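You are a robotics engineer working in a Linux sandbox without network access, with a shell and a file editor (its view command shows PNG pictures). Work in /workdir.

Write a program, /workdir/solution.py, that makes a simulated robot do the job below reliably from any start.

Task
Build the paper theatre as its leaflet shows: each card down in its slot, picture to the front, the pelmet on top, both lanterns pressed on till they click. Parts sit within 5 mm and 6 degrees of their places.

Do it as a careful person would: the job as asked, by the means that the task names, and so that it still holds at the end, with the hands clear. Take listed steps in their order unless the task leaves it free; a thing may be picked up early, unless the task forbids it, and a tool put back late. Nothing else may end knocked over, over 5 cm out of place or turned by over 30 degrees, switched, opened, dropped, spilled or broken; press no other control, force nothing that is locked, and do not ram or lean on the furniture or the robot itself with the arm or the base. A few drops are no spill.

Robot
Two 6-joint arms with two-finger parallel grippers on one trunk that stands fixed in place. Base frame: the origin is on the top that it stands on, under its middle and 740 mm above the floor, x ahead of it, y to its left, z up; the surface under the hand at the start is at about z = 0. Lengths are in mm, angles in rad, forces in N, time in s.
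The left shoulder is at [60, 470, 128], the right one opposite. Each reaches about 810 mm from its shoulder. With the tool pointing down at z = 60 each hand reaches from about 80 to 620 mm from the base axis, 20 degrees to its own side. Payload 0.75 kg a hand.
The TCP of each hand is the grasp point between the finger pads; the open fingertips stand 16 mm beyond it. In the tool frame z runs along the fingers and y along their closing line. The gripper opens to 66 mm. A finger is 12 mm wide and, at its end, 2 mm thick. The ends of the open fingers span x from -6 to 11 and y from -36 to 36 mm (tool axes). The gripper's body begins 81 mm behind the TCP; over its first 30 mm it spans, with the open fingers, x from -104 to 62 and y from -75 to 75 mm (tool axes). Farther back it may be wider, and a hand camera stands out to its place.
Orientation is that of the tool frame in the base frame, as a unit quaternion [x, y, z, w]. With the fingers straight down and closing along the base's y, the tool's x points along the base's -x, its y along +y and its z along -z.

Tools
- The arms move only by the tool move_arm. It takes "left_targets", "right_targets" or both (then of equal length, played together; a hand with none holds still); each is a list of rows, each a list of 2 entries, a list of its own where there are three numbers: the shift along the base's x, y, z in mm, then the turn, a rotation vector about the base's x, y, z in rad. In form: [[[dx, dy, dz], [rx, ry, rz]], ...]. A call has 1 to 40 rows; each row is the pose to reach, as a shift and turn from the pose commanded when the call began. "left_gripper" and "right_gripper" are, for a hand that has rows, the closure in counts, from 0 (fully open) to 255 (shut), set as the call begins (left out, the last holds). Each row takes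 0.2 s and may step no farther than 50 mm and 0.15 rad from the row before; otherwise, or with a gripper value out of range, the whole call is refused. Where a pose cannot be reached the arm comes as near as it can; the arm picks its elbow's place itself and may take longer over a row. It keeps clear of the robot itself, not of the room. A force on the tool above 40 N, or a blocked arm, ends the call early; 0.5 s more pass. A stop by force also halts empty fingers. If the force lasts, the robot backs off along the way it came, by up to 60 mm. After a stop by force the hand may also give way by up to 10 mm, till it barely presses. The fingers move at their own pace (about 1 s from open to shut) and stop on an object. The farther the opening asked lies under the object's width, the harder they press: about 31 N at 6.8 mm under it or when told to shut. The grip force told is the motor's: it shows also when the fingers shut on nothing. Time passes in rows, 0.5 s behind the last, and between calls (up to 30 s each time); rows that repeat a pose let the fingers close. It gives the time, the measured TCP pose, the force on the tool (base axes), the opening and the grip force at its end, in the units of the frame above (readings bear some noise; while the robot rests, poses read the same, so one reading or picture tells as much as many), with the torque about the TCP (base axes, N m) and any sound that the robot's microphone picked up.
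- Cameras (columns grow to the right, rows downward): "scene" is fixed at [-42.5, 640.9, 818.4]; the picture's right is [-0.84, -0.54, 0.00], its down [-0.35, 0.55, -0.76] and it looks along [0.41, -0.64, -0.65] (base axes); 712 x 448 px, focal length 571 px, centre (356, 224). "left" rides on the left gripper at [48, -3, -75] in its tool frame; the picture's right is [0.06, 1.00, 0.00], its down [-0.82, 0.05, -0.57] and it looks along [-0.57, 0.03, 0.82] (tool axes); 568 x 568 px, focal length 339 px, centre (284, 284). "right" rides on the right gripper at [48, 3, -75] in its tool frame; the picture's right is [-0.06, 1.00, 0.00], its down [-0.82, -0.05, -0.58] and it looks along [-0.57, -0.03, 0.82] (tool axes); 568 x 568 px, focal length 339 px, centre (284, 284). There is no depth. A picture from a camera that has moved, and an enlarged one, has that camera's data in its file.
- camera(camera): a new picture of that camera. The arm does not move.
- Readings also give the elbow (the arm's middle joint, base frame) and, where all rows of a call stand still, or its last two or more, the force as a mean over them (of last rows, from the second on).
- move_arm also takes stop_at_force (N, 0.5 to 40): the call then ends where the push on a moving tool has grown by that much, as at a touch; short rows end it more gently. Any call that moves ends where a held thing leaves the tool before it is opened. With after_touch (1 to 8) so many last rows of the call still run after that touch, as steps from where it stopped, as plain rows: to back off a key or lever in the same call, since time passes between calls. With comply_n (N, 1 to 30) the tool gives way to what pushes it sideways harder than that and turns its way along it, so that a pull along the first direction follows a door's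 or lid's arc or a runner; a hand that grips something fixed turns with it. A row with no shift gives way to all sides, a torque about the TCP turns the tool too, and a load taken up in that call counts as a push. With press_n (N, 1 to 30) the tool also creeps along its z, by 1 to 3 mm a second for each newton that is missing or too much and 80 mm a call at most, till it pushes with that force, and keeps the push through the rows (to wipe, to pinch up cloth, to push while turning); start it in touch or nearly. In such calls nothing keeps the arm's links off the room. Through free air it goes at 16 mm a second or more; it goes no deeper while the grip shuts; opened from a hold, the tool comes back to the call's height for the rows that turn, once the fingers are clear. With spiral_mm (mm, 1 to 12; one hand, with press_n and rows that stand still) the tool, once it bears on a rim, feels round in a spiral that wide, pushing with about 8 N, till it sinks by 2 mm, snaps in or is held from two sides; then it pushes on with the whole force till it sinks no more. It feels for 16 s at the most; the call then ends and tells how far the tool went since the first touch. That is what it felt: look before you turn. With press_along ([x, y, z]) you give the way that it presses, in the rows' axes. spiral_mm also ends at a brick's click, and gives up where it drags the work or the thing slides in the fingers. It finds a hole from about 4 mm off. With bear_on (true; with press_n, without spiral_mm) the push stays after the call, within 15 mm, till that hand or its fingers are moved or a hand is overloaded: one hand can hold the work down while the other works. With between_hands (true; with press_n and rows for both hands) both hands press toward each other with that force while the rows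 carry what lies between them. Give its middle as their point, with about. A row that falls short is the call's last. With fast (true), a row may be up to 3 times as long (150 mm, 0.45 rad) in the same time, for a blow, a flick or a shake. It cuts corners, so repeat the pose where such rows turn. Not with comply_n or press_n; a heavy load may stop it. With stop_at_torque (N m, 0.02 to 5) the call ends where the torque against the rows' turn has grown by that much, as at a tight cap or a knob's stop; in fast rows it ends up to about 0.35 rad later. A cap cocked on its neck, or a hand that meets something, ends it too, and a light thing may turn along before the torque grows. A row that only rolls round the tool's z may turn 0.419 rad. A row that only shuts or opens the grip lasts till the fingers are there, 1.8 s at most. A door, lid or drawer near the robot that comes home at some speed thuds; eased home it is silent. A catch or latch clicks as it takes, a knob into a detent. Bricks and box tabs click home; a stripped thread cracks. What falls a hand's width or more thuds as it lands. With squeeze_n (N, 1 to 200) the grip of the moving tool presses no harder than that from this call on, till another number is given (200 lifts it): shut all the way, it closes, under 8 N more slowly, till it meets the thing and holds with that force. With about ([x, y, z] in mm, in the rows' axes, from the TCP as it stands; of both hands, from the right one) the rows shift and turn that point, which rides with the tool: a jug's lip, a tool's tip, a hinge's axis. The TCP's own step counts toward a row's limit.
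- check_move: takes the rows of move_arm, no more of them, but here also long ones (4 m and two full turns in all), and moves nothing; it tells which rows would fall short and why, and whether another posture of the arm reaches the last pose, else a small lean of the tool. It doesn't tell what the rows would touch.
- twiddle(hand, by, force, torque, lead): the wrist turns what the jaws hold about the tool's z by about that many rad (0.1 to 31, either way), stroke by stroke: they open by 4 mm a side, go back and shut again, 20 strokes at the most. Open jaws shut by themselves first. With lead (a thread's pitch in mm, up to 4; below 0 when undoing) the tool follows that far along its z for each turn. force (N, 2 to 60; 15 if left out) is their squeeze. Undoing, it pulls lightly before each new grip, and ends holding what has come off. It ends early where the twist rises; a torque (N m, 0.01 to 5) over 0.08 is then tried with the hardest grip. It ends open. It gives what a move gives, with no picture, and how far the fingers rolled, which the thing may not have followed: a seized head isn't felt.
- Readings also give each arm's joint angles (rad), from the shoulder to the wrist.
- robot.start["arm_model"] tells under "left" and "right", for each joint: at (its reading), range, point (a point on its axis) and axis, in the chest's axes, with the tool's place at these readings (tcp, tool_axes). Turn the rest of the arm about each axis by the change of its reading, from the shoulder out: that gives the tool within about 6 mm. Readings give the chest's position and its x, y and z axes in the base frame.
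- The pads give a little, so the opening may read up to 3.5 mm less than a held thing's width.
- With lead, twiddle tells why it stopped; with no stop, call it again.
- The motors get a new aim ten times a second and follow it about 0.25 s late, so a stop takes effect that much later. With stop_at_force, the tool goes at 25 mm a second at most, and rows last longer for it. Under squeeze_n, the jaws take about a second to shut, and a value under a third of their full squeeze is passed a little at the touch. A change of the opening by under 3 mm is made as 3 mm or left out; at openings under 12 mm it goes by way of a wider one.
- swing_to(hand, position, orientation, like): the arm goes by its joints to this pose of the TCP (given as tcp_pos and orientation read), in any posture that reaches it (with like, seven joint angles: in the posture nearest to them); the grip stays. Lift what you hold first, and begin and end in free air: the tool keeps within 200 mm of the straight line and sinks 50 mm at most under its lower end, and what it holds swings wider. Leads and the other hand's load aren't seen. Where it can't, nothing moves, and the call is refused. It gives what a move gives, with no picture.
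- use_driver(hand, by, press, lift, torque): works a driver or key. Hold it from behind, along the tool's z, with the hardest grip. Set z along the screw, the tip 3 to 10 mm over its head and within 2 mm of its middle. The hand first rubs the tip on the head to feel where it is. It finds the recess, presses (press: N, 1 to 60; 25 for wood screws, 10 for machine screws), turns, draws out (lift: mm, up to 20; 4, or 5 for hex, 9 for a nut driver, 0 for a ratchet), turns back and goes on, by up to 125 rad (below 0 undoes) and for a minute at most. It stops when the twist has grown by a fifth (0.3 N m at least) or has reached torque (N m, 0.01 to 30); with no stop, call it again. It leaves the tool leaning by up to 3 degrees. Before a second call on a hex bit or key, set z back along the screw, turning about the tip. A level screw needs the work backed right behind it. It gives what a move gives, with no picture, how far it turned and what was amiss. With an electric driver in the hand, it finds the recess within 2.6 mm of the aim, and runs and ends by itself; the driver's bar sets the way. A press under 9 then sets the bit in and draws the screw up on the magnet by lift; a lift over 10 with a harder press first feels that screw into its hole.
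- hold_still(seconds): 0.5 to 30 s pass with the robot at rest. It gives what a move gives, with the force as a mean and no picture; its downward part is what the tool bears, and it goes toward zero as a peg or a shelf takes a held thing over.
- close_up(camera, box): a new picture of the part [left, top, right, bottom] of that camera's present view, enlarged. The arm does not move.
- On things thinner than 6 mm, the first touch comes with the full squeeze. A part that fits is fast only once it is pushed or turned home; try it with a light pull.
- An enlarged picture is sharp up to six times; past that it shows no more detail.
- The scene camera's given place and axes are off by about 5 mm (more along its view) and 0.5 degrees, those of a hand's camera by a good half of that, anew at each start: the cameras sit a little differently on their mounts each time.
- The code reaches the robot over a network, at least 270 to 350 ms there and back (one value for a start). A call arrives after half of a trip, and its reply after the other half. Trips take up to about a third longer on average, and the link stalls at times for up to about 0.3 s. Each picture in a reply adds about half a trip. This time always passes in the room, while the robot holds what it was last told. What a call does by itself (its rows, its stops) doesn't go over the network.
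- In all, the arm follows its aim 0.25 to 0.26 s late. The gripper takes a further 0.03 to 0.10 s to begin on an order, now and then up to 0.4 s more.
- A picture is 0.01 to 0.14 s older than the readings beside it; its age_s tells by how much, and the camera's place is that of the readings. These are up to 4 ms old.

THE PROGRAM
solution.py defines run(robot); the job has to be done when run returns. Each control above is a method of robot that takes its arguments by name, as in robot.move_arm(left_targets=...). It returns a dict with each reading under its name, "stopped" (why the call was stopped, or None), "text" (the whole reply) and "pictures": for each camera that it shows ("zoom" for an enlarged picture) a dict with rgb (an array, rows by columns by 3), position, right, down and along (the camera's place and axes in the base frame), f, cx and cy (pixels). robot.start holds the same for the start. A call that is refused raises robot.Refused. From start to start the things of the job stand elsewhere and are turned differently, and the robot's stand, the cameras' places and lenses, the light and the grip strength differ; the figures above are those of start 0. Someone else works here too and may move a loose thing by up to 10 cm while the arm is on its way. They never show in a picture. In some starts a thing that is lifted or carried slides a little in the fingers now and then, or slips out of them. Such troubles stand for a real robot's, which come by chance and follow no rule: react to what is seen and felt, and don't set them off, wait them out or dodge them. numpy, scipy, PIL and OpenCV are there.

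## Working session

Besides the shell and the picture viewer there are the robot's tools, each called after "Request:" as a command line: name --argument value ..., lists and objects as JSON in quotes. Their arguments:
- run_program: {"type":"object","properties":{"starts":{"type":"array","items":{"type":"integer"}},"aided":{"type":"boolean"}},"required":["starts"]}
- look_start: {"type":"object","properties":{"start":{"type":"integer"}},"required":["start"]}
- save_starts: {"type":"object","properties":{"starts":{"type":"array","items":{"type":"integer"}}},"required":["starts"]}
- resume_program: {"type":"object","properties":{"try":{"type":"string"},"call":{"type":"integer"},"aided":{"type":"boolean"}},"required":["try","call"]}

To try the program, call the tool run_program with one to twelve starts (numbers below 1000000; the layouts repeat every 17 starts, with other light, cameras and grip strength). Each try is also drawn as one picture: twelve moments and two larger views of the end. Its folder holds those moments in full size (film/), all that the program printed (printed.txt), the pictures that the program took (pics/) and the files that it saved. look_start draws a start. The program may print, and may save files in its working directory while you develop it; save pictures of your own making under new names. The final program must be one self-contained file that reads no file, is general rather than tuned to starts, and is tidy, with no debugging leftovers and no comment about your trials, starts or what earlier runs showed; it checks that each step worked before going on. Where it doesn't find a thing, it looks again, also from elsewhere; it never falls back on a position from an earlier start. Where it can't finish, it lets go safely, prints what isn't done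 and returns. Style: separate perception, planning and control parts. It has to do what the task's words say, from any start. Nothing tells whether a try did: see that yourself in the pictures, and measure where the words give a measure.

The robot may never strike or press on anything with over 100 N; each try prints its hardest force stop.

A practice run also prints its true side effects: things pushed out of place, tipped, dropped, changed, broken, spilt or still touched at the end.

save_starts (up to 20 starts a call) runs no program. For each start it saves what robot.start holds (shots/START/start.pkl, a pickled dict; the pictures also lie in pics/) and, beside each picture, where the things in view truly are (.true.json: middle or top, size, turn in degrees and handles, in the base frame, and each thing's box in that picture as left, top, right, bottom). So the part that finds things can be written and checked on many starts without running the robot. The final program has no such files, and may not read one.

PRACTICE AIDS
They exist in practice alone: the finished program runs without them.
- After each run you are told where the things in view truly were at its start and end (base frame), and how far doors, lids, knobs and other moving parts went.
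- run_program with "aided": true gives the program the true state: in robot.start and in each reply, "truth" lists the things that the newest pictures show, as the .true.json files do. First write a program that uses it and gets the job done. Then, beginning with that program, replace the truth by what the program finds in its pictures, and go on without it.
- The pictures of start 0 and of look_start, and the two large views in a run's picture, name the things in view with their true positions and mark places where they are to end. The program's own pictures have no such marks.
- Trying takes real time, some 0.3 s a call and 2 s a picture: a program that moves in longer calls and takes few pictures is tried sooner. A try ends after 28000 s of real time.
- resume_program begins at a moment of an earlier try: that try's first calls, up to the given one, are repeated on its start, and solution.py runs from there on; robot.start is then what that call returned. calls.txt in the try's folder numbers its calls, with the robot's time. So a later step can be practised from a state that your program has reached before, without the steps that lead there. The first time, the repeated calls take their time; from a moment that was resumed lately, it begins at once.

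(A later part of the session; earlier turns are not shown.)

```bash
cd /workdir && cat src/f_percept.py src/g_plan.py
```

```text
# ======================================================================================================
# Perception: the arms' true poses, and the things on the table
# ======================================================================================================


def placement(x, y, yaw, height):
    return pose([x, y, height], turn(Z * yaw))


def level(board, height=STAGE_TOP):
    return placement(*board[:2, 3], rotvec_of(board[:3, :3])[2], height)


class Calibration:
    """Where an arm's tool and camera truly are, given the angles that its motors read."""
    SPREADS = np.r_[[0.07] * 6, spread(3, 0.6), spread(1.5, 0.3)]

    def __init__(self, chain, mount):
        self.chain, self.mount = chain, mount
        self.adopt(np.zeros(18))

    def adopt(self, errors):
        self.offsets, self.base, self.flange = errors[:6], twist(errors[6:12]), twist(errors[12:])

    def tool(self, joints):
        return self.base @ self.chain.forward(joints + self.offsets) @ self.flange

    def camera(self, joints):
        return self.tool(joints) @ self.mount

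    def joints(self, tool, seed):
        solved = self.chain.solve(inverse(self.base) @ tool @ inverse(self.flange), seed + self.offsets)
        return None if solved is None else solved - self.offsets

    def learn_mount(self, view, opening):
        """Finds the camera's place on the hand from the outline of the fingers."""
        sight = Sight(view, finger_edges(opening), lambda error: inverse(self.mount @ twist(error)))
        fit = refine([sight], spread([2, 2, 4], 0.3), radius=14)
        if fit.shares[0] > 0.7:
            self.mount = self.mount @ twist(fit.unknowns)
        return fit.shares[0] > 0.7

    def learn_arm(self, sightings, stage):
        """Fits the arm's errors to sightings of the stage. Gives the stage's pose and each sighting's misfit."""
        guess = np.r_[stage[:2, 3], rotvec_of(stage[:3, :3])[2]]
        weights = [np.linalg.cholesky(np.linalg.inv(0.1 * doubt + np.diag(spread(0.15, 0.03) ** 2))).T
                   for _, _, doubt in sightings]

        def misfits(values):
            self.adopt(values[3:] * self.SPREADS)
            board = placement(*(guess + values[:3] * [100, 100, 1]), STAGE_TOP)
            return board, np.array([weight @ gap(np.eye(4), inverse(board @ camera) @ self.camera(joints))
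                                    for (joints, camera, _), weight in zip(sightings, weights)])

        best = least_squares(lambda values: np.r_[misfits(values)[1].ravel(), values], np.zeros(21), ftol=1e-4).x
        board, misfit = misfits(best)
        return board, np.linalg.norm(misfit, axis=1)


def visible(view, edges, where, solids):
    """Those edges of a thing at this pose that no solid hides from the camera."""
    return edges[edges.moved(where).seen_from(view.camera[:3, 3], solids)]


def sight_of(view, edges, where):
    """A sight whose unknowns shift and turn the thing in its own frame."""
    relative = inverse(view.camera) @ where
    return Sight(view, edges, lambda change: relative @ twist(change))


def pixels_per_mm(view, where):
    return view.focal / np.linalg.norm(where[:3, 3] - view.camera[:3, 3])


def planar_guesses(spacing, count, yaw_deg, heights=(0,)):
    steps = spacing * (np.arange(count) - (count - 1) / 2)
    return [np.array([x, y, z, 0, 0, yaw]) for x in steps for y in steps for z in heights
            for yaw in np.radians(3 * np.arange(-(yaw_deg // 3), yaw_deg // 3 + 1))]


def discover_stage(view, near):
    """The stage's rough pose, searched for widely by a camera whose own pose is only roughly known."""
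    sight = sight_of(view, SLOT_RIMS[::2], near)
    fit = locate(sight, spread([200, 200, 15], [4, 4, 30]), planar_guesses(110, 5, 30, (-12, 12)),
                 70 * pixels_per_mm(view, near), shrink=2, tries=6)
    in_view = view.holds(sight.pixels(fit.unknowns)).mean()
    return near @ twist(fit.unknowns) if fit.shares[0] * in_view > 0.6 else None


def sight_stage(view, stage, solids):
    """The camera's pose in the frame of the bare stage, with its covariance, or None."""
    sight = Sight(view, visible(view, SLOT_RIMS, stage, solids),
                  lambda error: inverse(view.camera @ twist(error)) @ stage)
    guesses = [np.r_[0, 0, depth, 0, 0, roll] for depth in (-12, 0, 12) for roll in np.radians(np.arange(-9, 9.1, 1.5))]
    fit = locate(sight, spread(12, 4), guesses, 70, tries=2)
    if fit.shares[0] * view.holds(sight.pixels(fit.unknowns)).sum() < 0.6 * len(SLOT_RIMS):
        return None
    return inverse(sight.place(fit.unknowns)), fit.doubt


def stage_edges(view, stage, filled):
    """The free slots, and the rim of the top: it is brighter than the stage's sides and darker than the table."""
    eye, rim = apply(inverse(stage), view.camera[:3, 3]), STAGE.rim
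    facing = ((eye - rim.points) * np.cross(Z, rim.along)).sum(1) > 0
    edges = Edges(rim.points, rim.along * np.where(facing, 1, -1)[:, None], np.where(facing, 0.7, 0))
    for card, _, _, slot in CARD_STEPS[filled:]:
        edges += slot_rim(card, *slot)
    return edges


def stage_in_view(view, near, filled, solids, reach):
    edges = visible(view, stage_edges(view, near, filled), near, solids)
    return edges[view.holds(view.project(apply(near, edges.points)), -reach * pixels_per_mm(view, near))]


def find_stage(view, near, filled, solids, reach=5):
    """The pose of the stage, with this many cards in it, as this camera has it, or None."""
    edges = stage_in_view(view, near, filled, solids, reach)
    if len(edges) < 30:
        return None
    found, share = find_board(view, edges, near, reach, min(reach // 2, 21))
    note('  stage', gap(near, found) * [1, 1, 1, 57, 57, 57], share, len(edges))
    return found if share > 0.45 else None


def confirm_stage(view, near, filled, solids):
    """The same, where the other camera has just seen the stage and only the arms' errors are left to find."""
    edges = stage_in_view(view, near, filled, solids, 0)
    if len(edges) < 10:
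        return near
    fit = refine([sight_of(view, edges, near)], spread([1.0, 0.6, 0.5], 0.1), radius=5)
    note('  own', fit.unknowns * [1, 1, 1, 57, 57, 57], fit.shares[0], len(edges))
    return near @ twist(fit.unknowns)


def rack_edges(number):
    edges = RACK.rim
    for card, rack, slot, _ in CARD_STEPS:
        if rack == number:
            edges += card.edges[::4].moved(pose([*slot, 0]))
    return edges


def find_board(view, edges, near, reach, yaw_deg):
    """The pose of a level board that lies within this reach of where it is expected, and the share of it seen."""
    count = int(np.ceil(reach / 55))
    fit = locate(sight_of(view, edges, near), spread([reach, reach, 0.7], [0.15, 0.15, yaw_deg + 1]),
                 planar_guesses(110, count, yaw_deg), min(reach, 70) * pixels_per_mm(view, near),
                 shrink=1 if count == 1 else 2, tries=count ** 2)
    found = near @ twist(fit.unknowns)
    return found, fit.shares[0] * view.holds(view.project(apply(found, edges.points))).mean()


def find_standing(view, card, near, solids):
    """The pose of a card that stands in a slot, where it may lean, and the share of it seen."""
    edges = visible(view, card.edges, near, solids)
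    if len(edges) < 25:
        return near, 0.0
    guesses = [np.r_[0, 0, 0, 0, lean, 0] for lean in (-0.03, 0, 0.03)]
    fit = locate(sight_of(view, edges, near), spread([0.03, 1, 1], [0.5, 0.5, 0.03]), guesses,
                 6 * pixels_per_mm(view, near))
    return near @ twist(fit.unknowns), fit.shares[0]


def find_held(view, card, tool, hold, solids):
    """The pose of a card in the tool's frame, and the share of it seen. It can slide and swing between the fingers."""
    pinch = apply(inverse(hold), FINGERTIP)
    relative = inverse(view.camera) @ tool @ hold

    def slid(change):
        return pose(pinch + [0, change[0], change[1]], turn(X * change[2])) @ pose(-pinch)

    edges = visible(view, card.edges, tool @ hold, solids)
    if len(edges) < 25:
        return hold, 0.0
    guesses = [np.array([0, 0, swing]) for swing in np.radians(np.arange(-20, 20.1, 2))]
    fit = locate(Sight(view, edges, lambda change: relative @ slid(change)), [8, 8, 0.2], guesses,
                 14 * pixels_per_mm(view, tool @ hold), shrink=2, tries=2)
    return hold @ slid(fit.unknowns), fit.shares[0]


def edge_on_lines(card, eye):
    """The points of a card that make its lines in a view from nearly within its plane."""
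    rays = (card.border - eye)[:, 1:]
    middle = unit(rays.mean(0))
    sectors = np.round(np.arctan2(rays @ (middle[::-1] * [1, -1]), rays @ middle) / 0.008)
    order = np.lexsort((np.linalg.norm(rays, axis=1), sectors))
    first = np.flatnonzero(np.diff(sectors[order], prepend=-np.inf))
    near, far = card.border[order[first]], card.border[order[np.r_[first[1:], 0] - 1]]
    face = X * card.thickness / 2 * np.sign(eye[0])
    return np.r_[near + face, near - face, (far + face)[:len(far) * (abs(eye[0]) > card.thickness / 2)]]


def find_plane(view, card, tool, hold, solids):
    """The card's pose in the tool's frame, with its plane as the hand's own camera sees it, edge on."""
    pinch, where = apply(inverse(hold), FINGERTIP), tool @ hold
    points = edge_on_lines(card, apply(inverse(where), view.camera[:3, 3]))
    pixels = view.project(apply(where, points))
    seen = view.holds(pixels, 12) & ~np.any([solid.hides(view.camera[:3, 3], apply(where, points), 0.3) for solid in solids], axis=0)
    points, pixels = points[seen], pixels[seen]
    across = view.project(apply(where, points + X)) - pixels
    normal, offsets = unit(across.mean(0)), np.arange(-16, 16.01, 0.125)
    contrast = view.contrast(pixels, normal, offsets)
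    levers = np.c_[np.ones(len(points)), points[:, 2] - pinch[2], pinch[1] - points[:, 1]] * (across @ normal)[:, None]
    spreads, best = np.array([0.8, 0.012, 0.012]), np.zeros(3)
    for width in (2.5, 0.4):
        trials = best + box(*[np.linspace(-width, width, 21)] * 3) * spreads
        columns = np.clip(np.round((trials @ levers.T - offsets[0]) * 8).astype(int), 0, len(offsets) - 1)
        scores = contrast[np.arange(len(points)), columns].mean(1)
        chosen = np.argmax(scores - 0.004 * ((trials / spreads) ** 2).sum(1))
        best = trials[chosen]
    note('  plane', best * [1, 57.3, 57.3], scores[chosen], len(points))
    return hold @ pose(pinch + X * best[0], turn([0, best[1], best[2]])) @ pose(-pinch), scores[chosen]
# ======================================================================================================
# Planning: where things are, how to take them and where to look from
# ======================================================================================================

ARM_SIGN = {'left': 1, 'right': -1}
FULL_OPENING = 66.0
HOVER = 4.0             # between a part and its place, before it goes in
HEADROOM = 20.0         # between a travelling hand and the tallest thing
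ELBOW_ROOM = 555.0      # how far to either side an elbow may go, for the sake of the walls
TRUNK = Solid.round([(40 * np.cos(angle), 40 * np.sin(angle), z) for angle in np.arange(8) * np.pi / 4 for z in (0, 900)])
FIXTURES = [TRUNK] + [Solid.round(box(*sides)) for sides in (
    ([-500, 1000], [-1000, 1000], [-50, 0]), ([-500, 1000], [640, 700], [0, 900]), ([-500, 1000], [-700, -640], [0, 900]),
    ([-60, 150], [380, 560], [0, 170]), ([-60, 150], [-560, -380], [0, 170]))]


class Trouble(Exception):
    """A step could not be done."""


@dataclass(eq=False)
class Thing:
    """A board on the table, or a part and the board that it stands on."""
    kind: object
    local: np.ndarray
    board: object = None

    @property
    def pose(self):
        return self.local if self.board is None else self.board.pose @ self.local

    @property
    def solid(self):
        return self.kind.solid.moved(self.pose)


class World:
    def __init__(self):
        self.stage, self.cards, self.pelmet, self.things, self.surveyed = None, [], None, [], False

    def solids(self, *without):
        return [thing.solid for thing in self.things if thing not in without]

    def obstacles(self, *without):
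        return FIXTURES + self.solids(*without)

    def cards_on_stage(self):
        return sum(card.board is self.stage for card in self.cards)

    def ceiling(self):
        tallest = max(card.height for card, *_ in CARD_STEPS) + STAGE_TOP
        return max([tallest] + [solid.corners[:, 2].max() for solid in self.solids()]) + HEADROOM


def clearance(points, solids, limit=25.0):
    return min(solid.distance(points, limit) for solid in solids)


def between(start, end, step):
    """Poses along the straight way, without the first."""
    way = gap(start, end)
    count = max(1, int(np.ceil(max(np.linalg.norm(way[:3]), 300 * np.linalg.norm(way[3:])) / step)))
    return [nudged(start, way * i / count) for i in range(1, count + 1)]


def swept(skin, poses, step=15.0):
    along = poses[:1] + [at for start, end in zip(poses, poses[1:]) for at in between(start, end, step)]
    return np.vstack([apply(at, skin) for at in along])


def raised(tool, ceiling):
    """The tool's pose, straight up from this one, at which the whole hand is over the ceiling."""
    return shifted(tool, Z * max(0.0, ceiling - apply(tool, FINGERTIP)[2] + 10))


def elbow_span(calibration, joints):
    return abs(calibration.chain.walk(joints)[1][2, 1])


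def posture(calibration, tool):
    """The joint angles for a tool pose, with the elbow up and bent and the wrist well away from straight, or None."""
    wrist = apply(tool, [0, 0, -200]) - calibration.chain.points[0]
    waist = np.arctan2(wrist[1], wrist[0])
    roll = (waist - np.arctan2(-tool[1, 0], -tool[0, 0]) + np.pi) % (2 * np.pi) - np.pi
    mirror = np.sign(calibration.chain.axes[0, 2])
    joints = calibration.joints(tool, np.array([mirror * waist, 0, 1.6, 0, 1.4, mirror * np.clip(roll, -2.8, 2.8)]))
    if joints is None or joints[2] < 0.55 or joints[4] < 0.3 or abs(joints[3]) > 1.6:
        return None
    limits = calibration.chain.limits
    within = (joints > limits[:, 0] + 0.12).all() and (joints < limits[:, 1] - 0.12).all()
    return joints if within and elbow_span(calibration, joints) < ELBOW_ROOM else None


def arm_points(calibration, joints):
    """A sparse cloud over the hand and along the arm's links."""
    _, places, _ = calibration.chain.walk(joints)
    links = np.r_[np.linspace(places[1], places[2], 5), np.linspace(places[2], places[4], 8)]
    return np.r_[links, apply(calibration.tool(joints), hand_skin(FULL_OPENING)[::12])]


def apart(points, others):
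    return cdist(points, others).min(initial=np.inf) > 65


def straight(calibration, joints, tools, step):
    """The joint angles that take the tool through these poses in straight lines."""
    path = []
    for start, end in zip([calibration.tool(joints)] + tools, tools):
        for tool in between(start, end, step):
            joints = calibration.joints(tool, joints)
            if joints is None:
                raise Trouble('an arm cannot reach that far')
            path.append(joints)
    return path


def route(world, calibration, start, goal):
    """The joint angles that take an empty hand from one posture to another, over everything where it has to."""
    obstacles, skin = world.obstacles(), hand_skin(FULL_OPENING)
    ends = [calibration.tool(start), calibration.tool(goal)]
    room = min([25] + [clearance(apply(tool, skin), obstacles, 35) - 8 for tool in ends])
    span = max(ELBOW_ROOM, elbow_span(calibration, start)) + 8
    ceilings = [0] * world.surveyed + [world.ceiling() + extra for extra in (0, 30, 70)]
    for by_hub, ceiling in itertools.product((False, True), ceilings):
        try:
            up, down = [[joints] + straight(calibration, joints, [raised(tool, ceiling)], 40)
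                        for joints, tool in zip((start, goal), ends)]
        except Trouble:
            continue
        halfway = (up[-1] + down[-1]) / 2
        stops = [up[-1]] + [np.r_[min(halfway[0], 0.9), -0.1, 1.6, 0, 1.6, halfway[5]]] * by_hub + [down[-1]]
        across = [joints for first, last in zip(stops, stops[1:])
                  for joints in np.linspace(first, last, int(np.abs(first - last).max() / 0.11) + 3)]
        path = up + across + down[::-1]
        if (clearance(swept(skin, [calibration.tool(joints) for joints in across], 30), obstacles) >= max(room, 12)
                and max(elbow_span(calibration, joints) for joints in path) < span):
            return [joints for before, joints in zip(path, path[1:]) if np.abs(joints - before).max() > 1e-4] or [goal]
    raise Trouble('an arm has no clear way')


def looking(calibration, target, azimuth_deg, elevation_deg, distance, lift_deg=0.0, roll_deg=0.0):
    """The tool pose whose camera sees the target from the front, or from this far round to the left of it."""
    azimuth, elevation, lift, roll = np.radians([azimuth_deg, elevation_deg, lift_deg, roll_deg])
    along = np.array([np.cos(azimuth) * np.cos(elevation), -np.sin(azimuth) * np.cos(elevation), -np.sin(elevation)])
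    right = unit(np.cross(Z, along))
    rotation = np.c_[right, np.cross(along, right), along] @ turn(Z * roll) @ turn(-X * lift)
    return pose(target - along * distance, rotation) @ inverse(calibration.mount)


def free_posture(world, calibration, tool):
    """The joint angles for a pose at which the hand and arm are well clear of everything, or None."""
    hand = apply(tool, hand_skin(FULL_OPENING))
    lowest = 60 if world.surveyed else world.ceiling()
    if hand[:, 0].min() < -70 or hand[:, 2].min() < lowest or clearance(hand, world.obstacles(), 35) < 35:
        return None
    joints = posture(calibration, tool)
    if joints is None or abs(joints[5]) > 2.4 or posture(calibration, raised(tool, world.ceiling())) is None:
        return None
    return joints if TRUNK.distance(arm_points(calibration, joints)[:13], 60) >= 60 else None


def vantages(world, calibration, edges, solids, avoid=np.zeros((0, 3))):
    """Postures from which these edges are seen well, the best first. The arm keeps clear of the points to avoid."""
    target, ranked = (edges.points.min(0) + edges.points.max(0)) / 2, []
    for azimuth, elevation, distance in itertools.product(range(-70, 71, 14), (22, 34, 48), (190, 240, 300, 370, 450)):
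        eye = (looking(calibration, target, azimuth, elevation, distance) @ calibration.mount)[:3, 3]
        merit = edges.seen_from(eye, solids + [TRUNK]).mean() - (azimuth / 90) ** 2 - distance / 1500 - elevation / 250
        ranked += [(merit - abs(roll) / 1500, azimuth, elevation, distance, roll) for roll in (0, -55, 55)]
    for _, azimuth, elevation, distance, roll in sorted(ranked, reverse=True):
        tool = looking(calibration, target, azimuth, elevation, distance, 8, roll)
        eye = (tool @ calibration.mount)[:3, 3]
        if edges.seen_from(eye, finger_solids(tool, FULL_OPENING)).mean() < 0.85:
            continue
        joints = free_posture(world, calibration, tool)
        if joints is not None and apart(arm_points(calibration, joints), avoid):
            yield joints


def survey_postures(world, calibration, sign, stage):
    """Postures that see the stage from near by, each as unlike the earlier ones as may be."""
    options = []
    for azimuth, elevation, roll in itertools.product((20, 45, 65, 80, 95, 110), (33, 43, 55, 70), (0, -40, 40)):
        tools = (looking(calibration, stage[:3, 3], sign * azimuth, elevation, distance, 10, roll)
                 for distance in (260, 300, 340, 390, 440))
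        postures = (free_posture(world, calibration, tool) for tool in tools)
        options += itertools.islice((joints for joints in postures if joints is not None), 1)
    chosen = [np.mean(options, axis=0)]
    while options:
        novelty = cdist(options, chosen).min(1)
        chosen.append(options.pop(novelty.argmax() if len(chosen) > 1 else novelty.argmin()))
        yield chosen[-1]


def pinching(point, sign, tilt):
    """The tool's pose in a card's frame, with the fingertips at this point. The hand leans toward its own side."""
    rotation = turn(-X * sign * tilt) @ np.c_[sign * Y, sign * X, -Z]
    return pose(point, rotation) @ pose(-FINGERTIP)


@dataclass
class Transfer:
    """How a part goes from where it stands to its place."""
    side: str
    hold: np.ndarray     # the part's pose in the tool's frame
    height: float        # of the part's frame while it is carried
    taking: np.ndarray = None    # clouds of where the arm passes as it takes the part, and as it places it
    placing: np.ndarray = None

    def tool(self, where):
        return where @ inverse(self.hold)

    def aloft(self, where):
        return self.tool(shifted(where, Z * (self.height - where[2, 3])))


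def plan_transfer(world, calibrations, part, goal):
    """The arm, grip, tilt and carrying height that leave the most room."""
    start, others, ceiling = part.pose, world.obstacles(part), world.ceiling()
    skin, ranked = hand_skin(part.kind.opening), []
    grips = list(enumerate(part.kind.grips))
    for (side, calibration), (rank, point), tilt in itertools.product(calibrations.items(), grips, range(0, 49, 8)):
        grip = pinching(point, ARM_SIGN[side], np.radians(tilt))
        ends = [start @ grip, goal @ grip]
        postures = [posture(calibration, tool) for tool in ends + [raised(tool, ceiling) for tool in ends]]
        if any(joints is None for joints in postures):
            continue
        room = min(clearance(swept(skin, [tool, raised(tool, ceiling)]), others, 6) for tool in ends)
        stretch = max(0.0, 1.0 - min(joints[2] for joints in postures))
        ranked.append((room - tilt / 16 - 4 * stretch - 0.3 * rank, side, grip, postures))
    for _, side, grip, postures in sorted(ranked, key=lambda entry: -entry[0]):
        transfer = Transfer(side, inverse(grip), 0.0)
        load = np.r_[skin[::3], apply(transfer.hold, part.kind.skin)]
        tallest = max(thing.solid.corners[:, 2].max() for thing in world.things if world.stage in (thing, thing.board))
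        for transfer.height in np.arange(tallest + TAB_DEPTH + 22, ceiling + 45, 10):
            way = [transfer.aloft(start), transfer.aloft(goal)]
            if clearance(swept(load, way), others) >= 18:
                break
        postures += [posture(calibrations[side], tool) for tool in way]
        if all(joints is not None for joints in postures):
            clouds = [arm_points(calibrations[side], joints) for joints in postures]
            transfer.taking, transfer.placing = np.vstack(clouds[::2]), np.vstack(clouds[1::2])
            return transfer
    raise Trouble(f'neither arm can take the {part.kind.name} to its place')
```

```bash
cd /workdir && cat src/h_control.py src/i_crew.py
```

```text
# ======================================================================================================
# Control: the arms, their grippers and their cameras
# ======================================================================================================

PLAY = np.array([0.002, 0.017, 0.007, 0.002, 0.003, 0.002])   # how far friction lets each joint trail its aim
ROW_SHIFT, ROW_TURN, MOST_ROWS = 48.0, 0.14, 40


class Link:
    """The robot and its latest readings."""

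    def __init__(self, robot):
        self.robot, self.readings = robot, robot.start

    def call(self, name, **arguments):
        reply = getattr(self.robot, name)(**arguments)
        if 'left_tcp_pos' in reply:
            self.readings = reply
        return reply


def camera_pose(picture):
    axes = np.c_[picture['right'], picture['down'], picture['along']]
    return pose(picture['position'], Rotation.from_matrix(axes).as_matrix())


class Arm:
    """One arm. Its poses are true ones: it makes up for its calibration and for the friction in its joints."""

    def __init__(self, link, side):
        start = link.robot.start
        self.link, self.side = link, side
        self.chain = Chain(start['arm_model'][side], pose(start['chest position']))
        self.lens = View(start['pictures'][side], None)
        self.told_mount = inverse(self.told_tool()) @ camera_pose(start['pictures'][side])
        self.calibration = Calibration(self.chain, self.told_mount)
        self.aim = self.joints
        self.sag = np.zeros(6)

    def read(self, name):
        return np.array(self.link.readings[f'{self.side}_{name}'])

    def told_tool(self):
        return pose(self.read('tcp_pos'), Rotation.from_quat(self.read('orientation')).as_matrix())

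    def joints_for(self, told_tool):
        angles = self.read('joint angles')[self.chain.moving]
        solved = self.chain.solve(told_tool, angles)
        return angles if solved is None else solved

    @property
    def joints(self):
        return self.joints_for(self.told_tool())

    @property
    def tool(self):
        return self.calibration.tool(self.joints)

    @property
    def opening(self):
        return float(self.read('gripper_width'))

    def look(self, points=None):
        """A new view, enlarged to these points if any are given, and the joint angles that it was taken at."""
        if points is None:
            picture = self.link.call('camera', camera=self.side)['pictures'][self.side]
        else:
            pixels = self.lens.pixels(apply(inverse(self.calibration.camera(self.joints)), points))
            half = np.clip(np.ptp(pixels, axis=0).max() / 2, self.lens.size[0] / 10, self.lens.size[0] / 2)
            middle = np.clip((pixels.min(0) + pixels.max(0)) / 2, half, self.lens.size - half)
            corners = [int(value) for value in np.r_[middle - half, middle + half]]
            picture = self.link.call('close_up', camera=self.side, box=corners)['pictures']['zoom']
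        joints = self.joints_for(camera_pose(picture) @ inverse(self.told_mount))
        return View(picture, self.calibration.camera(joints)), joints

    def rows_between(self, start, end):
        """Joint aims from one to the other, no farther apart than rows may be."""
        for count in itertools.count(1):
            aims = np.linspace(start, end, count + 1)
            tools = [self.chain.forward(aim) for aim in aims]
            steps = np.array([gap(*pair) for pair in zip(tools, tools[1:])]).reshape(-1, 2, 3)
            if (np.linalg.norm(steps, axis=2) < [ROW_SHIFT, ROW_TURN]).all():
                return list(aims[1:])

    def send(self, aims, **options):
        """Commands these joint aims, in as many calls as it takes."""
        rows = [row for start, end in zip([self.aim] + aims, aims) for row in self.rows_between(start, end)]
        for first in range(0, len(rows), MOST_ROWS):
            origin, batch = self.chain.forward(self.aim), rows[first:first + MOST_ROWS]
            targets = [gap(origin, self.chain.forward(row)).reshape(2, 3).tolist() for row in batch]
            reply = self.link.call('move_arm', **{f'{self.side}_targets': targets}, **options)
            self.aim = self.joints if reply['stopped'] else batch[-1]
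            if reply['stopped']:
                break
        return reply

    def closure(self, opening):
        return {f'{self.side}_gripper': int(np.clip(round(255 * (1 - opening / FULL_OPENING)), 0, 255))}

    def grip(self, opening, rows=2, **options):
        self.send([self.aim] * rows, **self.closure(opening), **options)

    def drive(self, path, free=True, rest=1, **options):
        """Takes the joints through these angles, leading each by its play. In free air it learns how they sag."""
        joints, aims = self.joints, []
        lead = np.clip((self.aim - joints - self.sag) / PLAY, -1, 1)
        for goal in path:
            before, lead = lead, np.where(np.abs(goal - joints) > 0.0005, np.sign(goal - joints), lead)
            if not aims and np.abs((lead - before) * PLAY).max() > 0.01:
                aims.append(joints + self.sag + lead * PLAY)
            aims.append(goal + self.sag + lead * PLAY)
            joints = goal
        reply = self.send(aims + aims[-1:] * rest, **options)
        if reply['stopped']:
            raise Trouble(f'the {self.side} arm was {reply["stopped"]}')
        if free:
            self.sag = self.sag + 0.7 * np.where(np.abs(lead) == 1, joints - self.joints, 0)

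    def follow(self, tools, step=40.0, **options):
        """Moves the tool through these poses in straight lines."""
        self.drive(straight(self.calibration, self.joints, tools, step), **options)

    def nudge(self, point, shift, rotvec=(0, 0, 0)):
        """Shifts a point that rides with the tool. The wrist follows turns only coarsely, so none is added unasked."""
        command, jacobian = self.chain.jacobian(self.aim)
        at = self.calibration.tool(self.aim) @ pose(point)
        slopes = np.array([gap(at, self.calibration.tool(self.aim + step) @ pose(point))[:3]
                           for step in 1e-3 * np.linalg.inv(jacobian).T]).T * 1e3
        change = np.r_[np.linalg.solve(slopes[:, :3], shift - slopes[:, 3:] @ rotvec), rotvec]
        aim = self.chain.solve(nudged(command, change), self.aim)
        if aim is None:
            raise Trouble(f'the {self.side} arm cannot reach that far')
        rows = list(np.linspace(self.aim, aim, int(np.linalg.norm(shift) / 2.5) + 2)[1:])
        return self.send(rows + [aim])

    def miss(self, tool, point):
        """The shift and turn that would bring the tool, at a point that rides with it, to this pose."""
        return gap(self.tool @ pose(point), tool @ pose(point))

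    def drop_for(self, shift):
        """How far the tool has to sink with a sideways shift, so that neither shoulder nor elbow turns back."""
        rates = np.linalg.inv(self.chain.jacobian(self.aim)[1])[1:3, :3]
        return max(0.0, (-rates @ shift / np.maximum(-rates[:, 2], 5e-4)).max())

    def glide(self, tool, point, tolerance):
        """Sinks to a pose, steering as it goes. Tells whether it arrives within the tolerance."""
        for _ in range(12):
            miss = self.miss(tool, point)
            note('    glide', miss * [1, 1, 1, 57, 57, 57])
            height, astray = -miss[2], np.abs(miss) > tolerance
            if height < tolerance[2] and not astray[:2].any():
                return (np.abs(miss[3:]) < 1.6 * tolerance[3:]).all()
            if height < -0.5:
                break
            shift = 0.8 * miss[:3] * [1, 1, 0]
            needed = self.drop_for(shift)
            drop = min(max(needed, 0.4 * height), 0.5 * height + 0.7)
            self.nudge(point, shift * min(1.0, 2 * drop / (needed + 0.01)) - Z * drop, miss[3:] * astray[3:] * (height > 4))
        return False

    def lower(self, point, height, slack=1.0):
        """Lowers a point that rides with the tool to this height, or till it bears on something. Gives its height."""
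        start = apply(self.tool, point)
        stride = 0.01 * np.linalg.norm(start[:2] - self.chain.points[0, :2])
        now, command = start[2], start[2]
        while now > height + 0.8 and now - command < 1.5 * slack * stride:
            step = min(stride, now - height + 1)
            if self.nudge(point, -Z * step)['stopped']:
                break
            now, command = apply(self.tool, point)[2], command - step
            note('    lower', apply(self.tool, point) - np.r_[start[:2], height], now - command, self.read('contact_force'))
        return apply(self.tool, point)[2]
# ======================================================================================================
# The job: both arms together, and getting to know the table
# ======================================================================================================

SURVEY_VIEWS = 7
LOOKOUTS = [('right', 290, -110), ('left', 290, 110), ('right', 330, -330), ('left', 330, 330)]


def note(*words):
    pass


class Crew:
    """Both arms, and what they know of the table."""

    def __init__(self, robot):
        link = Link(robot)
        self.arms = {side: Arm(link, side) for side in ARM_SIGN}
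        self.world = World()

    def other(self, arm):
        return self.arms['left' if arm.side == 'right' else 'right']

    def arm_beside(self, where):
        return self.arms['left' if where[1, 3] > self.world.stage.pose[1, 3] else 'right']

    def hiders(self, viewer, *without):
        """What may stand in this arm's line of sight."""
        other = self.other(viewer)
        parts = [thing.solid for thing in self.world.things if thing.board is not None and thing not in without]
        return parts + [TRUNK] + finger_solids(viewer.tool, viewer.opening) + hand_solids(other.tool, other.opening)

    def rise(self, arm):
        high = raised(arm.tool, self.world.ceiling())
        if high[2, 3] - arm.tool[2, 3] > 15:
            arm.follow([shifted(arm.tool, Z * 15), high], step=25, free=False)

    def park(self, arm):
        parked = pose([280, ARM_SIGN[arm.side] * 480, 290], np.c_[-X, Y, -Z])
        self.travel(arm, posture(arm.calibration, parked), make_way=False, rest=0)

    def travel(self, arm, goal, opening=FULL_OPENING, make_way=True, rest=4):
        """Takes an empty hand over everything to this posture; the other arm makes way if it must."""
        path, other = route(self.world, arm.calibration, arm.joints, goal), self.other(arm)
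        passed = np.vstack([arm_points(arm.calibration, joints) for joints in path[::2] + [goal]])
        if make_way and not apart(passed, arm_points(other.calibration, other.joints)):
            self.park(other)
        arm.sag = np.zeros(6)
        arm.drive(path, rest=rest, **arm.closure(opening))
        if np.abs(arm.joints - goal).max() > 0.15:
            raise Trouble(f'the {arm.side} arm did not get where it was sent')


class Survey:
    """Finds the stage, learns the arms' errors from it, and finds the racks."""

    def __init__(self, crew):
        self.crew, self.world = crew, crew.world

    def discover_stage(self):
        for side, x, y in LOOKOUTS:
            arm, near = self.crew.arms[side], placement(x, y, 0, STAGE_TOP)
            tool = looking(arm.calibration, near[:3, 3], 35 * ARM_SIGN[side], 68, 430, 8)
            self.crew.travel(arm, posture(arm.calibration, tool))
            found = discover_stage(arm.look()[0], near)
            if found is not None:
                return level(found)
        raise Trouble('the stage is nowhere in sight')

    def calibrate(self, arm, stage):
        """Learns the arm's errors from views of the stage. Gives the stage's pose as this arm has it."""
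        calibration, sightings, mounted = arm.calibration, [], False
        for goal in survey_postures(self.world, calibration, ARM_SIGN[arm.side], stage):
            self.crew.travel(arm, goal)
            view, joints = arm.look()
            mounted = mounted or calibration.learn_mount(view, arm.opening)
            view.camera = calibration.camera(joints)
            seen = sight_stage(view, stage, finger_solids(arm.tool, arm.opening)) if mounted else None
            if seen is None:
                note('not seen', mounted)
                continue
            sightings.append((joints, *seen))
            stage, misfits = calibration.learn_arm(sightings, stage)
            if len(sightings) == SURVEY_VIEWS:
                note('calibrate', arm.side, stage[:3, 3], misfits)
                return stage
        raise Trouble(f'the {arm.side} camera does not see the stage well enough')

    def find_racks(self):
        racks = {}
        for side, aside in (('left', 240), ('right', -240), ('left', 400), ('right', -400)):
            arm, near = self.crew.arms[side], self.world.stage.pose @ pose([20, aside, RACK_TOP - STAGE_TOP])
            goal = next(vantages(self.world, arm.calibration, RACK.rim.moved(near), []), None)
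            if goal is None:
                continue
            self.crew.travel(arm, goal)
            view = arm.look()[0]
            found, share, number = max([(*find_board(view, rack_edges(number), near, 160, 21), number)
                                        for number in {0, 1} - set(racks)], key=lambda entry: entry[1])
            note('rack', number, found[:3, 3], share)
            if share > 0.5:
                racks[number] = Thing(RACK, level(found, RACK_TOP))
            if len(racks) == 2:
                return racks
        raise Trouble('the racks are not in sight')

    def carry_out(self):
        world, right, left = self.world, self.crew.arms['right'], self.crew.arms['left']
        self.crew.park(left)
        stage = self.calibrate(right, self.discover_stage())
        stage_for_left = self.calibrate(left, stage)
        left.calibration.base = stage @ inverse(stage_for_left) @ left.calibration.base
        world.stage = Thing(STAGE, stage)
        world.things.append(world.stage)
        racks = self.find_racks()
        world.cards = [Thing(card, pose([*slot, 0]), racks[rack]) for card, rack, slot, _ in CARD_STEPS]
        world.pelmet = Thing(PELMET, pose([*PELMET_SLOT, 0]), racks[1])
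        world.things += [racks[0], racks[1], *world.cards, world.pelmet]
        world.surveyed = True
```

```bash
cd /workdir && cat src/j_job.py && cat dev/x2.py && cat dev/x1.py && cat dev/lib.py dev/build.py dev/devtail.py
```

```text
# ======================================================================================================
# The job: taking each part to its place
# ======================================================================================================

ATTEMPTS = 7


class Errand:
    """One arm takes a part to its place on the stage, while the other arm's camera watches."""

    def __init__(self, crew, part, place):
        self.crew, self.world, self.part, self.kind, self.place = crew, crew.world, part, part.kind, place
        self.stage = self.world.stage.pose    # as the carrying arm has it
        self.tie = np.eye(4)                  # from the watching arm's world to the carrying arm's
        self.transfer = plan_transfer(self.world, {side: arm.calibration for side, arm in crew.arms.items()}, part, self.goal)
        self.arm = crew.arms[self.transfer.side]
        self.viewer = crew.other(self.arm)
        note('plan', self.kind.name, self.arm.side, 'tilt', np.degrees(np.arccos(-self.transfer.hold[2, 2])), self.transfer.height)

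    @property
    def goal(self):
        return self.stage @ self.place

    @property
    def held(self):
        return self.arm.tool @ self.transfer.hold

    def tool_over_goal(self, gap_under):
        """The tool's pose with the part this far short of entering."""
        return self.transfer.tool(shifted(self.goal, Z * (TAB_DEPTH + gap_under)))

    def vantage(self):
        hover = self.tool_over_goal(HOVER)
        hiders = self.world.solids(self.part, self.world.stage) + hand_solids(hover, self.kind.thickness)
        edges = self.kind.edges.moved(hover @ self.transfer.hold)
        for joints in vantages(self.world, self.viewer.calibration, edges, hiders, self.transfer.placing):
            return joints
        raise Trouble(f'the place of the {self.kind.name} cannot be watched')

    def approach(self, tool, point, tolerance, run_up=11.0):
        """Comes down to a pose, anew if it arrives beside it. Tells whether it got there."""
        for _ in range(3):
            self.arm.follow([shifted(tool, Z * run_up)], step=12)
            if self.arm.glide(tool, point, tolerance):
                return True
            self.arm.follow([shifted(tool, Z * (run_up + 9))], step=10, free=False, rest=0)
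        return False

    def take(self):
        arm, transfer = self.arm, self.transfer
        taking = transfer.tool(self.part.pose)
        self.crew.travel(arm, posture(arm.calibration, raised(taking, self.world.ceiling())), self.kind.opening + 13, rest=1)
        above = shifted(taking, Z * (self.part.solid.corners[:, 2].max() - apply(taking, FINGERTIP)[2] + 12))
        self.approach(above, FINGERTIP, spread([2.5, 4, 14], 2))
        self.approach(taking, FINGERTIP, spread([1.5, 2.5, 1.5], 1.5), 6)
        arm.grip(0, 3)
        note('gripped', arm.opening, arm.miss(taking, FINGERTIP) * [1, 1, 1, 57, 57, 57])
        if arm.opening < self.kind.thickness - 2.2:
            raise Trouble(f'the {self.kind.name} is not in its rack')
        slide = gap(np.eye(4), inverse(self.held) @ self.part.pose)
        transfer.hold = transfer.hold @ twist(slide * [0, 1, 1, 1, 0, 0])
        arm.follow([shifted(arm.tool, Z * 18)], step=6, free=False, rest=0)
        self.world.things.remove(self.part)

    def watch(self):
        """An enlarged view of the part in the hand."""
        view = self.viewer.look(apply(self.held, self.kind.solid.corners) + 22 * unit(self.kind.solid.corners - self.kind.solid.corners.mean(0)))[0]
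        view.camera = self.tie @ view.camera
        return view

    def hiders(self, viewer):
        return self.crew.hiders(viewer) + [self.kind.solid.moved(self.held)]

    def see_stage(self):
        self.watched = find_stage(self.viewer.look()[0], self.world.stage.pose, self.world.cards_on_stage(), self.hiders(self.viewer))
        if self.watched is None:
            raise Trouble('the stage is not seen')
        self.stage = self.world.stage.local = level(self.watched)
        self.tie = self.stage @ inverse(self.watched)

    def see_plane(self):
        arm = self.arm
        self.transfer.hold, _ = find_plane(arm.look()[0], self.kind, arm.tool, self.transfer.hold, finger_solids(arm.tool, arm.opening))

    def see_hold(self):
        hold, share = find_held(self.watch(), self.kind, self.arm.tool, self.transfer.hold, self.crew.hiders(self.viewer))
        note('  held', gap(np.eye(4), inverse(self.transfer.hold) @ hold) * [1, 1, 1, 57, 57, 57], share)
        if share < 0.4:
            raise Trouble(f'the {self.kind.name} is not seen in the hand')
        self.transfer.hold = hold

    def measure(self):
        """Finds the stage with both cameras, and the part in the hand."""
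        self.stage = confirm_stage(self.arm.look()[0], self.stage, self.world.cards_on_stage(), self.hiders(self.arm))
        self.tie = self.stage @ inverse(self.watched)
        self.see_hold()

    def enter(self):
        """Lowers the part into its place. Tells whether it went in."""
        arm, foot = self.arm, apply(self.transfer.hold, -Z * TAB_DEPTH)
        yaw_deg = min(1.0, np.degrees(0.5 / self.kind.tab * 2))
        self.approach(self.tool_over_goal(2), foot, spread([0.6, 0.9, 1.5], [min(1.0, 1.5 * yaw_deg), 0.9, yaw_deg]))
        bottom = self.goal[2, 3] - TAB_DEPTH
        if arm.lower(foot, bottom + TAB_DEPTH - 5) > bottom + TAB_DEPTH - 3:
            return False
        arm.lower(foot, bottom + 0.5)
        self.see_hold()
        off = gap(self.goal, self.held)
        note('  home', off * [1, 1, 1, 57, 57, 57])
        return off[2] + np.linalg.norm(off[3:5]) * self.kind.tab / 2 < TAB_DEPTH / 2

    def let_go(self):
        self.arm.grip(self.kind.opening)
        self.part.board, self.part.local = self.world.stage, self.place
        self.world.things.append(self.part)
        self.crew.rise(self.arm)

    def check(self):
        view = self.viewer.look(apply(self.goal, self.kind.solid.corners) + 22 * unit(self.kind.solid.corners - self.kind.solid.corners.mean(0)))[0]
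        view.camera = self.tie @ view.camera
        found, share = find_standing(view, self.kind, self.goal, self.crew.hiders(self.viewer, self.part))
        note('placed', self.kind.name, gap(self.goal, found) * [1, 1, 1, 57, 57, 57], share)

    def carry_out(self):
        crew, arm, viewer, transfer, start = self.crew, self.arm, self.viewer, self.transfer, self.part.pose
        vantage = self.vantage()
        if apart(arm_points(viewer.calibration, vantage), transfer.taking):
            crew.travel(viewer, vantage, rest=0)
        elif not apart(arm_points(viewer.calibration, viewer.joints), np.r_[transfer.taking, transfer.placing]):
            crew.park(viewer)
        self.take()
        arm.follow([transfer.aloft(start), transfer.aloft(shifted(self.goal, -X * 12))], step=30, rest=2)
        if np.abs(viewer.joints - vantage).max() > 0.15:
            crew.travel(viewer, vantage, make_way=False, rest=0)
        for _ in range(ATTEMPTS):
            self.see_plane()
            self.see_stage()
            arm.follow([transfer.aloft(self.goal), self.tool_over_goal(HOVER + 16)], step=15, rest=3)
            self.measure()
            if self.enter():
                break
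            arm.follow([shifted(arm.tool, Z * 15), transfer.aloft(self.goal), transfer.aloft(shifted(self.goal, -X * 12))], step=12, free=False, rest=3)
        else:
            raise Trouble(f'the {self.kind.name} does not go in')
        self.let_go()
        self.check()


class Builder:
    def __init__(self, robot):
        self.crew = Crew(robot)
        self.world = self.crew.world

    def build(self):
        Survey(self.crew).carry_out()
        for part, (_, _, _, slot) in zip(self.world.cards, CARD_STEPS):
            Errand(self.crew, part, pose([*slot, 0])).carry_out()
        self.crew.arms['left'].look()


def run(robot):
    Builder(robot).build()
def _trim(arm, tool, point):
    """down to the hover, then x by tangential nudges"""
    for k in range(8):
        miss = arm.miss(tool, point)
        note('    trim', miss * [1, 1, 1, 57, 57, 57])
        r = unit((tool[:3, 3] - arm.chain.points[0]) * [1, 1, 0]); t = np.cross(Z, r)
        if -miss[2] > 3.5:
            arm.nudge(point, np.r_[0.8 * miss[:2], 0.6 * miss[2]]); continue
        if abs(miss[0]) < 0.6: return
        arm.nudge(point, t * miss[0] / t[0] * 1.0 + t * np.sign(miss[0] / t[0]) * 0.3)

def _wiggle(arm, foot, ax, ay, force, cycles=2, n=8):
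    c = arm.chain.forward(arm.aim); sign = ARM_SIGN[arm.side]
    rows = [c, c]
    for i in range(1, cycles * n + 1):
        a = 2 * np.pi * i / n
        rows.append(shifted(c, np.array([ax * np.sin(a / 2 * (2 / cycles)), sign * ay * np.sin(a), 0])))
    rows += [c, c]
    r = arm.link.call('move_arm', **{f'{arm.side}_targets': [gap(c, x).reshape(2, 3).tolist() for x in rows]}, press_n=force, press_along=[0, 0, -1])
    arm.aim = arm.joints
    return r

def _strokes(e, foot):
    arm = e.arm; sign = ARM_SIGN[arm.side]; top = e.goal[2, 3]
    def at(): return apply(inverse(e.goal) @ arm.tool, foot)
    arm.lower(foot, top - 5, 0.8)
    for step in (3, 3, -4, -4, 4, 4):
        if at()[2] < -3.5: break
        arm.nudge(foot, np.array([-1.5 * at()[0], sign * step, -0.7])); note('    stroke', at())
    if at()[2] < -3.5: arm.lower(foot, top - 11.5)

def _build(self):
    crew = self.crew
    Survey(crew).carry_out()
    for index, count in ((2, 18), (5, 9)):
        part, slot = self.world.cards[index], CARD_STEPS[index][3]
        e = Errand(crew, part, pose([*slot, 0])); arm, viewer, transfer, start = e.arm, e.viewer, e.transfer, part.pose
        vantage = e.vantage()
        if apart(arm_points(viewer.calibration, vantage), transfer.taking): crew.travel(viewer, vantage, rest=0)
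        elif not apart(arm_points(viewer.calibration, viewer.joints), np.r_[transfer.taking, transfer.placing]): crew.park(viewer)
        e.take()
        arm.follow([transfer.aloft(start), transfer.aloft(shifted(e.goal, -X * 12))], step=30, rest=2)
        if np.abs(viewer.joints - vantage).max() > 0.15: crew.travel(viewer, vantage, make_way=False, rest=0)
        e.see_plane(); e.see_stage()
        for k in range(count + 4):
            how, dx = 'ABC'[k % 3], (0, 1.2, -1.2)[k // 3 % 3] * (k < count)
            arm.follow([transfer.aloft(e.goal)][:k == 0] + [e.tool_over_goal(HOVER + 16)], step=15, rest=3)
            e.measure()
            foot = apply(transfer.hold, -Z * TAB_DEPTH); hold = transfer.hold; before = e.world.stage.pose
            target = shifted(e.tool_over_goal(3), X * dx)
            arm.follow([shifted(target, Z * 3)], step=12)
            _trim(arm, target, foot)
            aimed = apply(inverse(e.goal) @ arm.tool, foot)
            if how == 'A': _strokes(e, foot)
            if how == 'B': r = _wiggle(arm, foot, 0, 3, 2)
            if how == 'C': r = _wiggle(arm, foot, 5, 3, 2, cycles=3)
            if how != 'A' and k < 3: note('text', r['text'][-330:].replace('\n', ' | '))
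            e.see_hold(); off = gap(e.goal, e.held); ok = off[2] < 6
            if ok and k >= count - 1:
                note('RESULT', part.kind.name, arm.side, how, dx, aimed, 'in', off * [1, 1, 1, 57, 57, 57]); break
            swing = gap(np.eye(4), inverse(hold) @ transfer.hold)[3] * 57
            arm.follow([shifted(arm.tool, Z * 16), shifted(arm.tool, Z * 42)], step=8, free=False, rest=1)
            e.see_stage()
            note('RESULT', part.kind.name, arm.side, how, dx, aimed, 'in' if ok else 'OUT', off[:3], 'swing', swing, 'stage', gap(before, e.world.stage.pose)[:2])
        e.let_go()
Builder.build = _build
def _after(builder, frames):
    crew, world = builder.crew, builder.world
    e = Errand(crew, world.pelmet, pose([-60, 0, 150])); arm, viewer, transfer = e.arm, e.viewer, e.transfer
    print(arm.side); start = world.pelmet.pose
    crew.park(viewer)
    e.take(); print(arm.opening)
    transfer.height = 230
    arm.follow([transfer.aloft(start), transfer.aloft(shifted(e.goal, -Y * 30))], step=30, rest=3)
    arm.look()
    for az, el, yy in ((90, 0, 100), (75, -8, 90), (110, -5, 90), (125, 5, 60), (25, 5, 0), (40, -12, 60)):
        target = apply(e.held, [0, yy, 3])
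        for d in (170, 200, 240, 280, 330):
            j = free_posture(world, viewer.calibration, looking(viewer.calibration, target, az, el, d, 8))
            if j is not None and apart(arm_points(viewer.calibration, j), arm_points(arm.calibration, arm.joints)):
                try: crew.travel(viewer, j, make_way=False)
                except Trouble as t: print(t); continue
                r = 22 if yy > 70 else 50 if yy else 105
                viewer.look(target + box([-r, r], [-r, r], [-r, r]) * 0.8); print(az, el, d, len(_LOG)); break
import glob, pickle, sys, json, os
sys.path.insert(0,'/workdir/dev')
for _f in sorted(glob.glob('/workdir/src/*.py')): exec(compile(open(_f).read(),_f,'exec'))
from tile import tile
np.set_printoptions(precision=2,suppress=True,linewidth=170)
def told(p): return pose(p['position'],Rotation.from_matrix(np.c_[p['right'],p['down'],p['along']]).as_matrix())
def reading(last,h): return pose(last[h+'_tcp_pos'],Rotation.from_quat(last[h+'_orientation']).as_matrix())
def draw(view,px,k=1,col=(0,255,0),im=None,gain=1.3):
    if im is None: im=cv2.resize(np.clip(view.rgb*gain,0,255).astype(np.uint8)[:,:,::-1],None,fx=k,fy=k,interpolation=cv2.INTER_CUBIC).copy()
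    for u,v in px:
        if abs(u)<5000 and abs(v)<5000: cv2.circle(im,(int((u*k-.5)*16),int((v*k-.5)*16)),14,col,-1,cv2.LINE_AA,4)
    return im
def show(im,name='view/a.png'): cv2.imwrite(name,im[:,:,::-1])
_note=note
exec(open('/workdir/dev/devtail.py').read())
def replay(run_dir,upto=10**6):
    """Runs the current sources against a log, as far as it goes. Gives the Builder."""
    _LOG.clear(); _NOTES.clear()
    b=Builder(_Recorder(None,(run_dir,upto)))
    try: b.build()
    except _EndOfLog: pass
    return b
def logged(run_dir):
    st,L=pickle.load(open(run_dir+'/log.pkl','rb')); return st,L
def picture(L,i): return list(_dress(L[i-1][2])['pictures'].values())[0]
def attempt(run_dir,upto=10**6):
    """Like replay, but also survives a Trouble."""
    _LOG.clear(); _NOTES.clear()
    b=Builder(_Recorder(None,(run_dir,upto)))
    try: b.build()
    except _EndOfLog: pass
    except Exception:
        import traceback; print(traceback.format_exc()[-500:]); b.tb=sys.exc_info()[2]
    return b
def frame_of(b,name):
    tb=b.tb
    while tb:
        if tb.tb_frame.f_code.co_name==name: return tb.tb_frame.f_locals
        tb=tb.tb_next
"""python3 dev/build.py [final] [extra.py] [runs/X:call]: concatenates src/*.py into solution.py
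(final: without note() lines and wrapper; runs/X:call replays that log's first calls, for resume_program)"""
import glob, re, sys
parts=[open(f).read().strip('\n') for f in sorted(glob.glob('/workdir/src/*.py'))]
text='\n\n\n'.join(parts)+'\n'
if 'final' in sys.argv:
    text=text.replace('def note(*words):\n    pass\n\n\n','')
    text=''.join(l for l in text.splitlines(True) if not re.match(r'\s*note\(',l))
else:
    for f in sys.argv[1:]:
        if ':' in f: text+='\n_RESUME = (%r, %s)\n'%('/workdir/'+f.split(':')[0],f.split(':')[1])
        else: text+='\n\n'+open(f).read()
    text+=open('/workdir/dev/devtail.py').read()
compile(text,'solution.py','exec')
open('/workdir/solution.py','w').write(text)
print(len(text.splitlines()),'lines')


# ---------------------------------------------------------------- development wrapper
import pickle as _pickle, traceback as _traceback
np.set_printoptions(precision=2, suppress=True, linewidth=200)
_LOG, _NOTES = [], []
_RESUME = globals().get('_RESUME')
_HOOK = '_after' in globals()


def note(*words):
    _NOTES.append(f'[{len(_LOG)}] ' + ' '.join(f'{w:.2f}' if isinstance(w, (float, np.floating)) else str(w) for w in words))


def _strip(reply):
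    reply = dict(reply)
    if reply.get('pictures'):
        reply['pictures'] = {k: {**p, 'rgb': cv2.imencode('.png', p['rgb'])[1]} for k, p in reply['pictures'].items()}
    return reply


def _dress(reply):
    reply = dict(reply)
    if reply.get('pictures'):
        reply['pictures'] = {k: {**p, 'rgb': cv2.imdecode(p['rgb'], 1)} for k, p in reply['pictures'].items()}
    return reply


class _EndOfLog(BaseException):
    pass


class _Recorder:
    def __init__(self, robot, resume=None):
        self._robot, self._old = robot, []
        self.Refused = robot.Refused if robot else _EndOfLog
        if resume:
            start, log = _pickle.load(open(resume[0] + '/log.pkl', 'rb'))
            self.start, self._old = _dress(start), log[:resume[1]]
        else:
            self.start = robot.start

    def __getattr__(self, name):
        def call(**arguments):
            if len(_LOG) < len(self._old):
                entry = self._old[len(_LOG)]
                assert entry[0] == name, (len(_LOG), entry[0], name)
                for key in ('left_targets', 'right_targets'):
                    assert (key in arguments) == (key in entry[1]), (len(_LOG), key)
                    if key in arguments and np.abs(np.array(arguments[key][-1]) - entry[1][key][-1]).max() > 0.3:
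                        note('REPLAY DIFFERS', np.ravel(np.array(arguments[key][-1]) - entry[1][key][-1]))
                _LOG.append(entry)
                return _dress(entry[2])
            if self._robot is None or globals().pop('_HOOK', None):
                raise _EndOfLog()
            reply = getattr(self._robot, name)(**arguments)
            _LOG.append((name, arguments, _strip(reply)))
            return reply
        return call


_run = run


def run(robot):
    recorder = _Recorder(robot, _RESUME)
    try:
        try:
            _run(recorder)
        except _EndOfLog as end:
            frames = {frame.f_code.co_name: frame.f_locals for frame, _ in _traceback.walk_tb(end.__traceback__)}
            _after(frames['build']['self'], frames)
    except BaseException:
        print(_traceback.format_exc()[-700:])
    finally:
        _pickle.dump((_strip(recorder.start), _LOG), open('log.pkl', 'wb'))
        open('notes.txt', 'w').write('\n'.join(_NOTES) + '\n')
```

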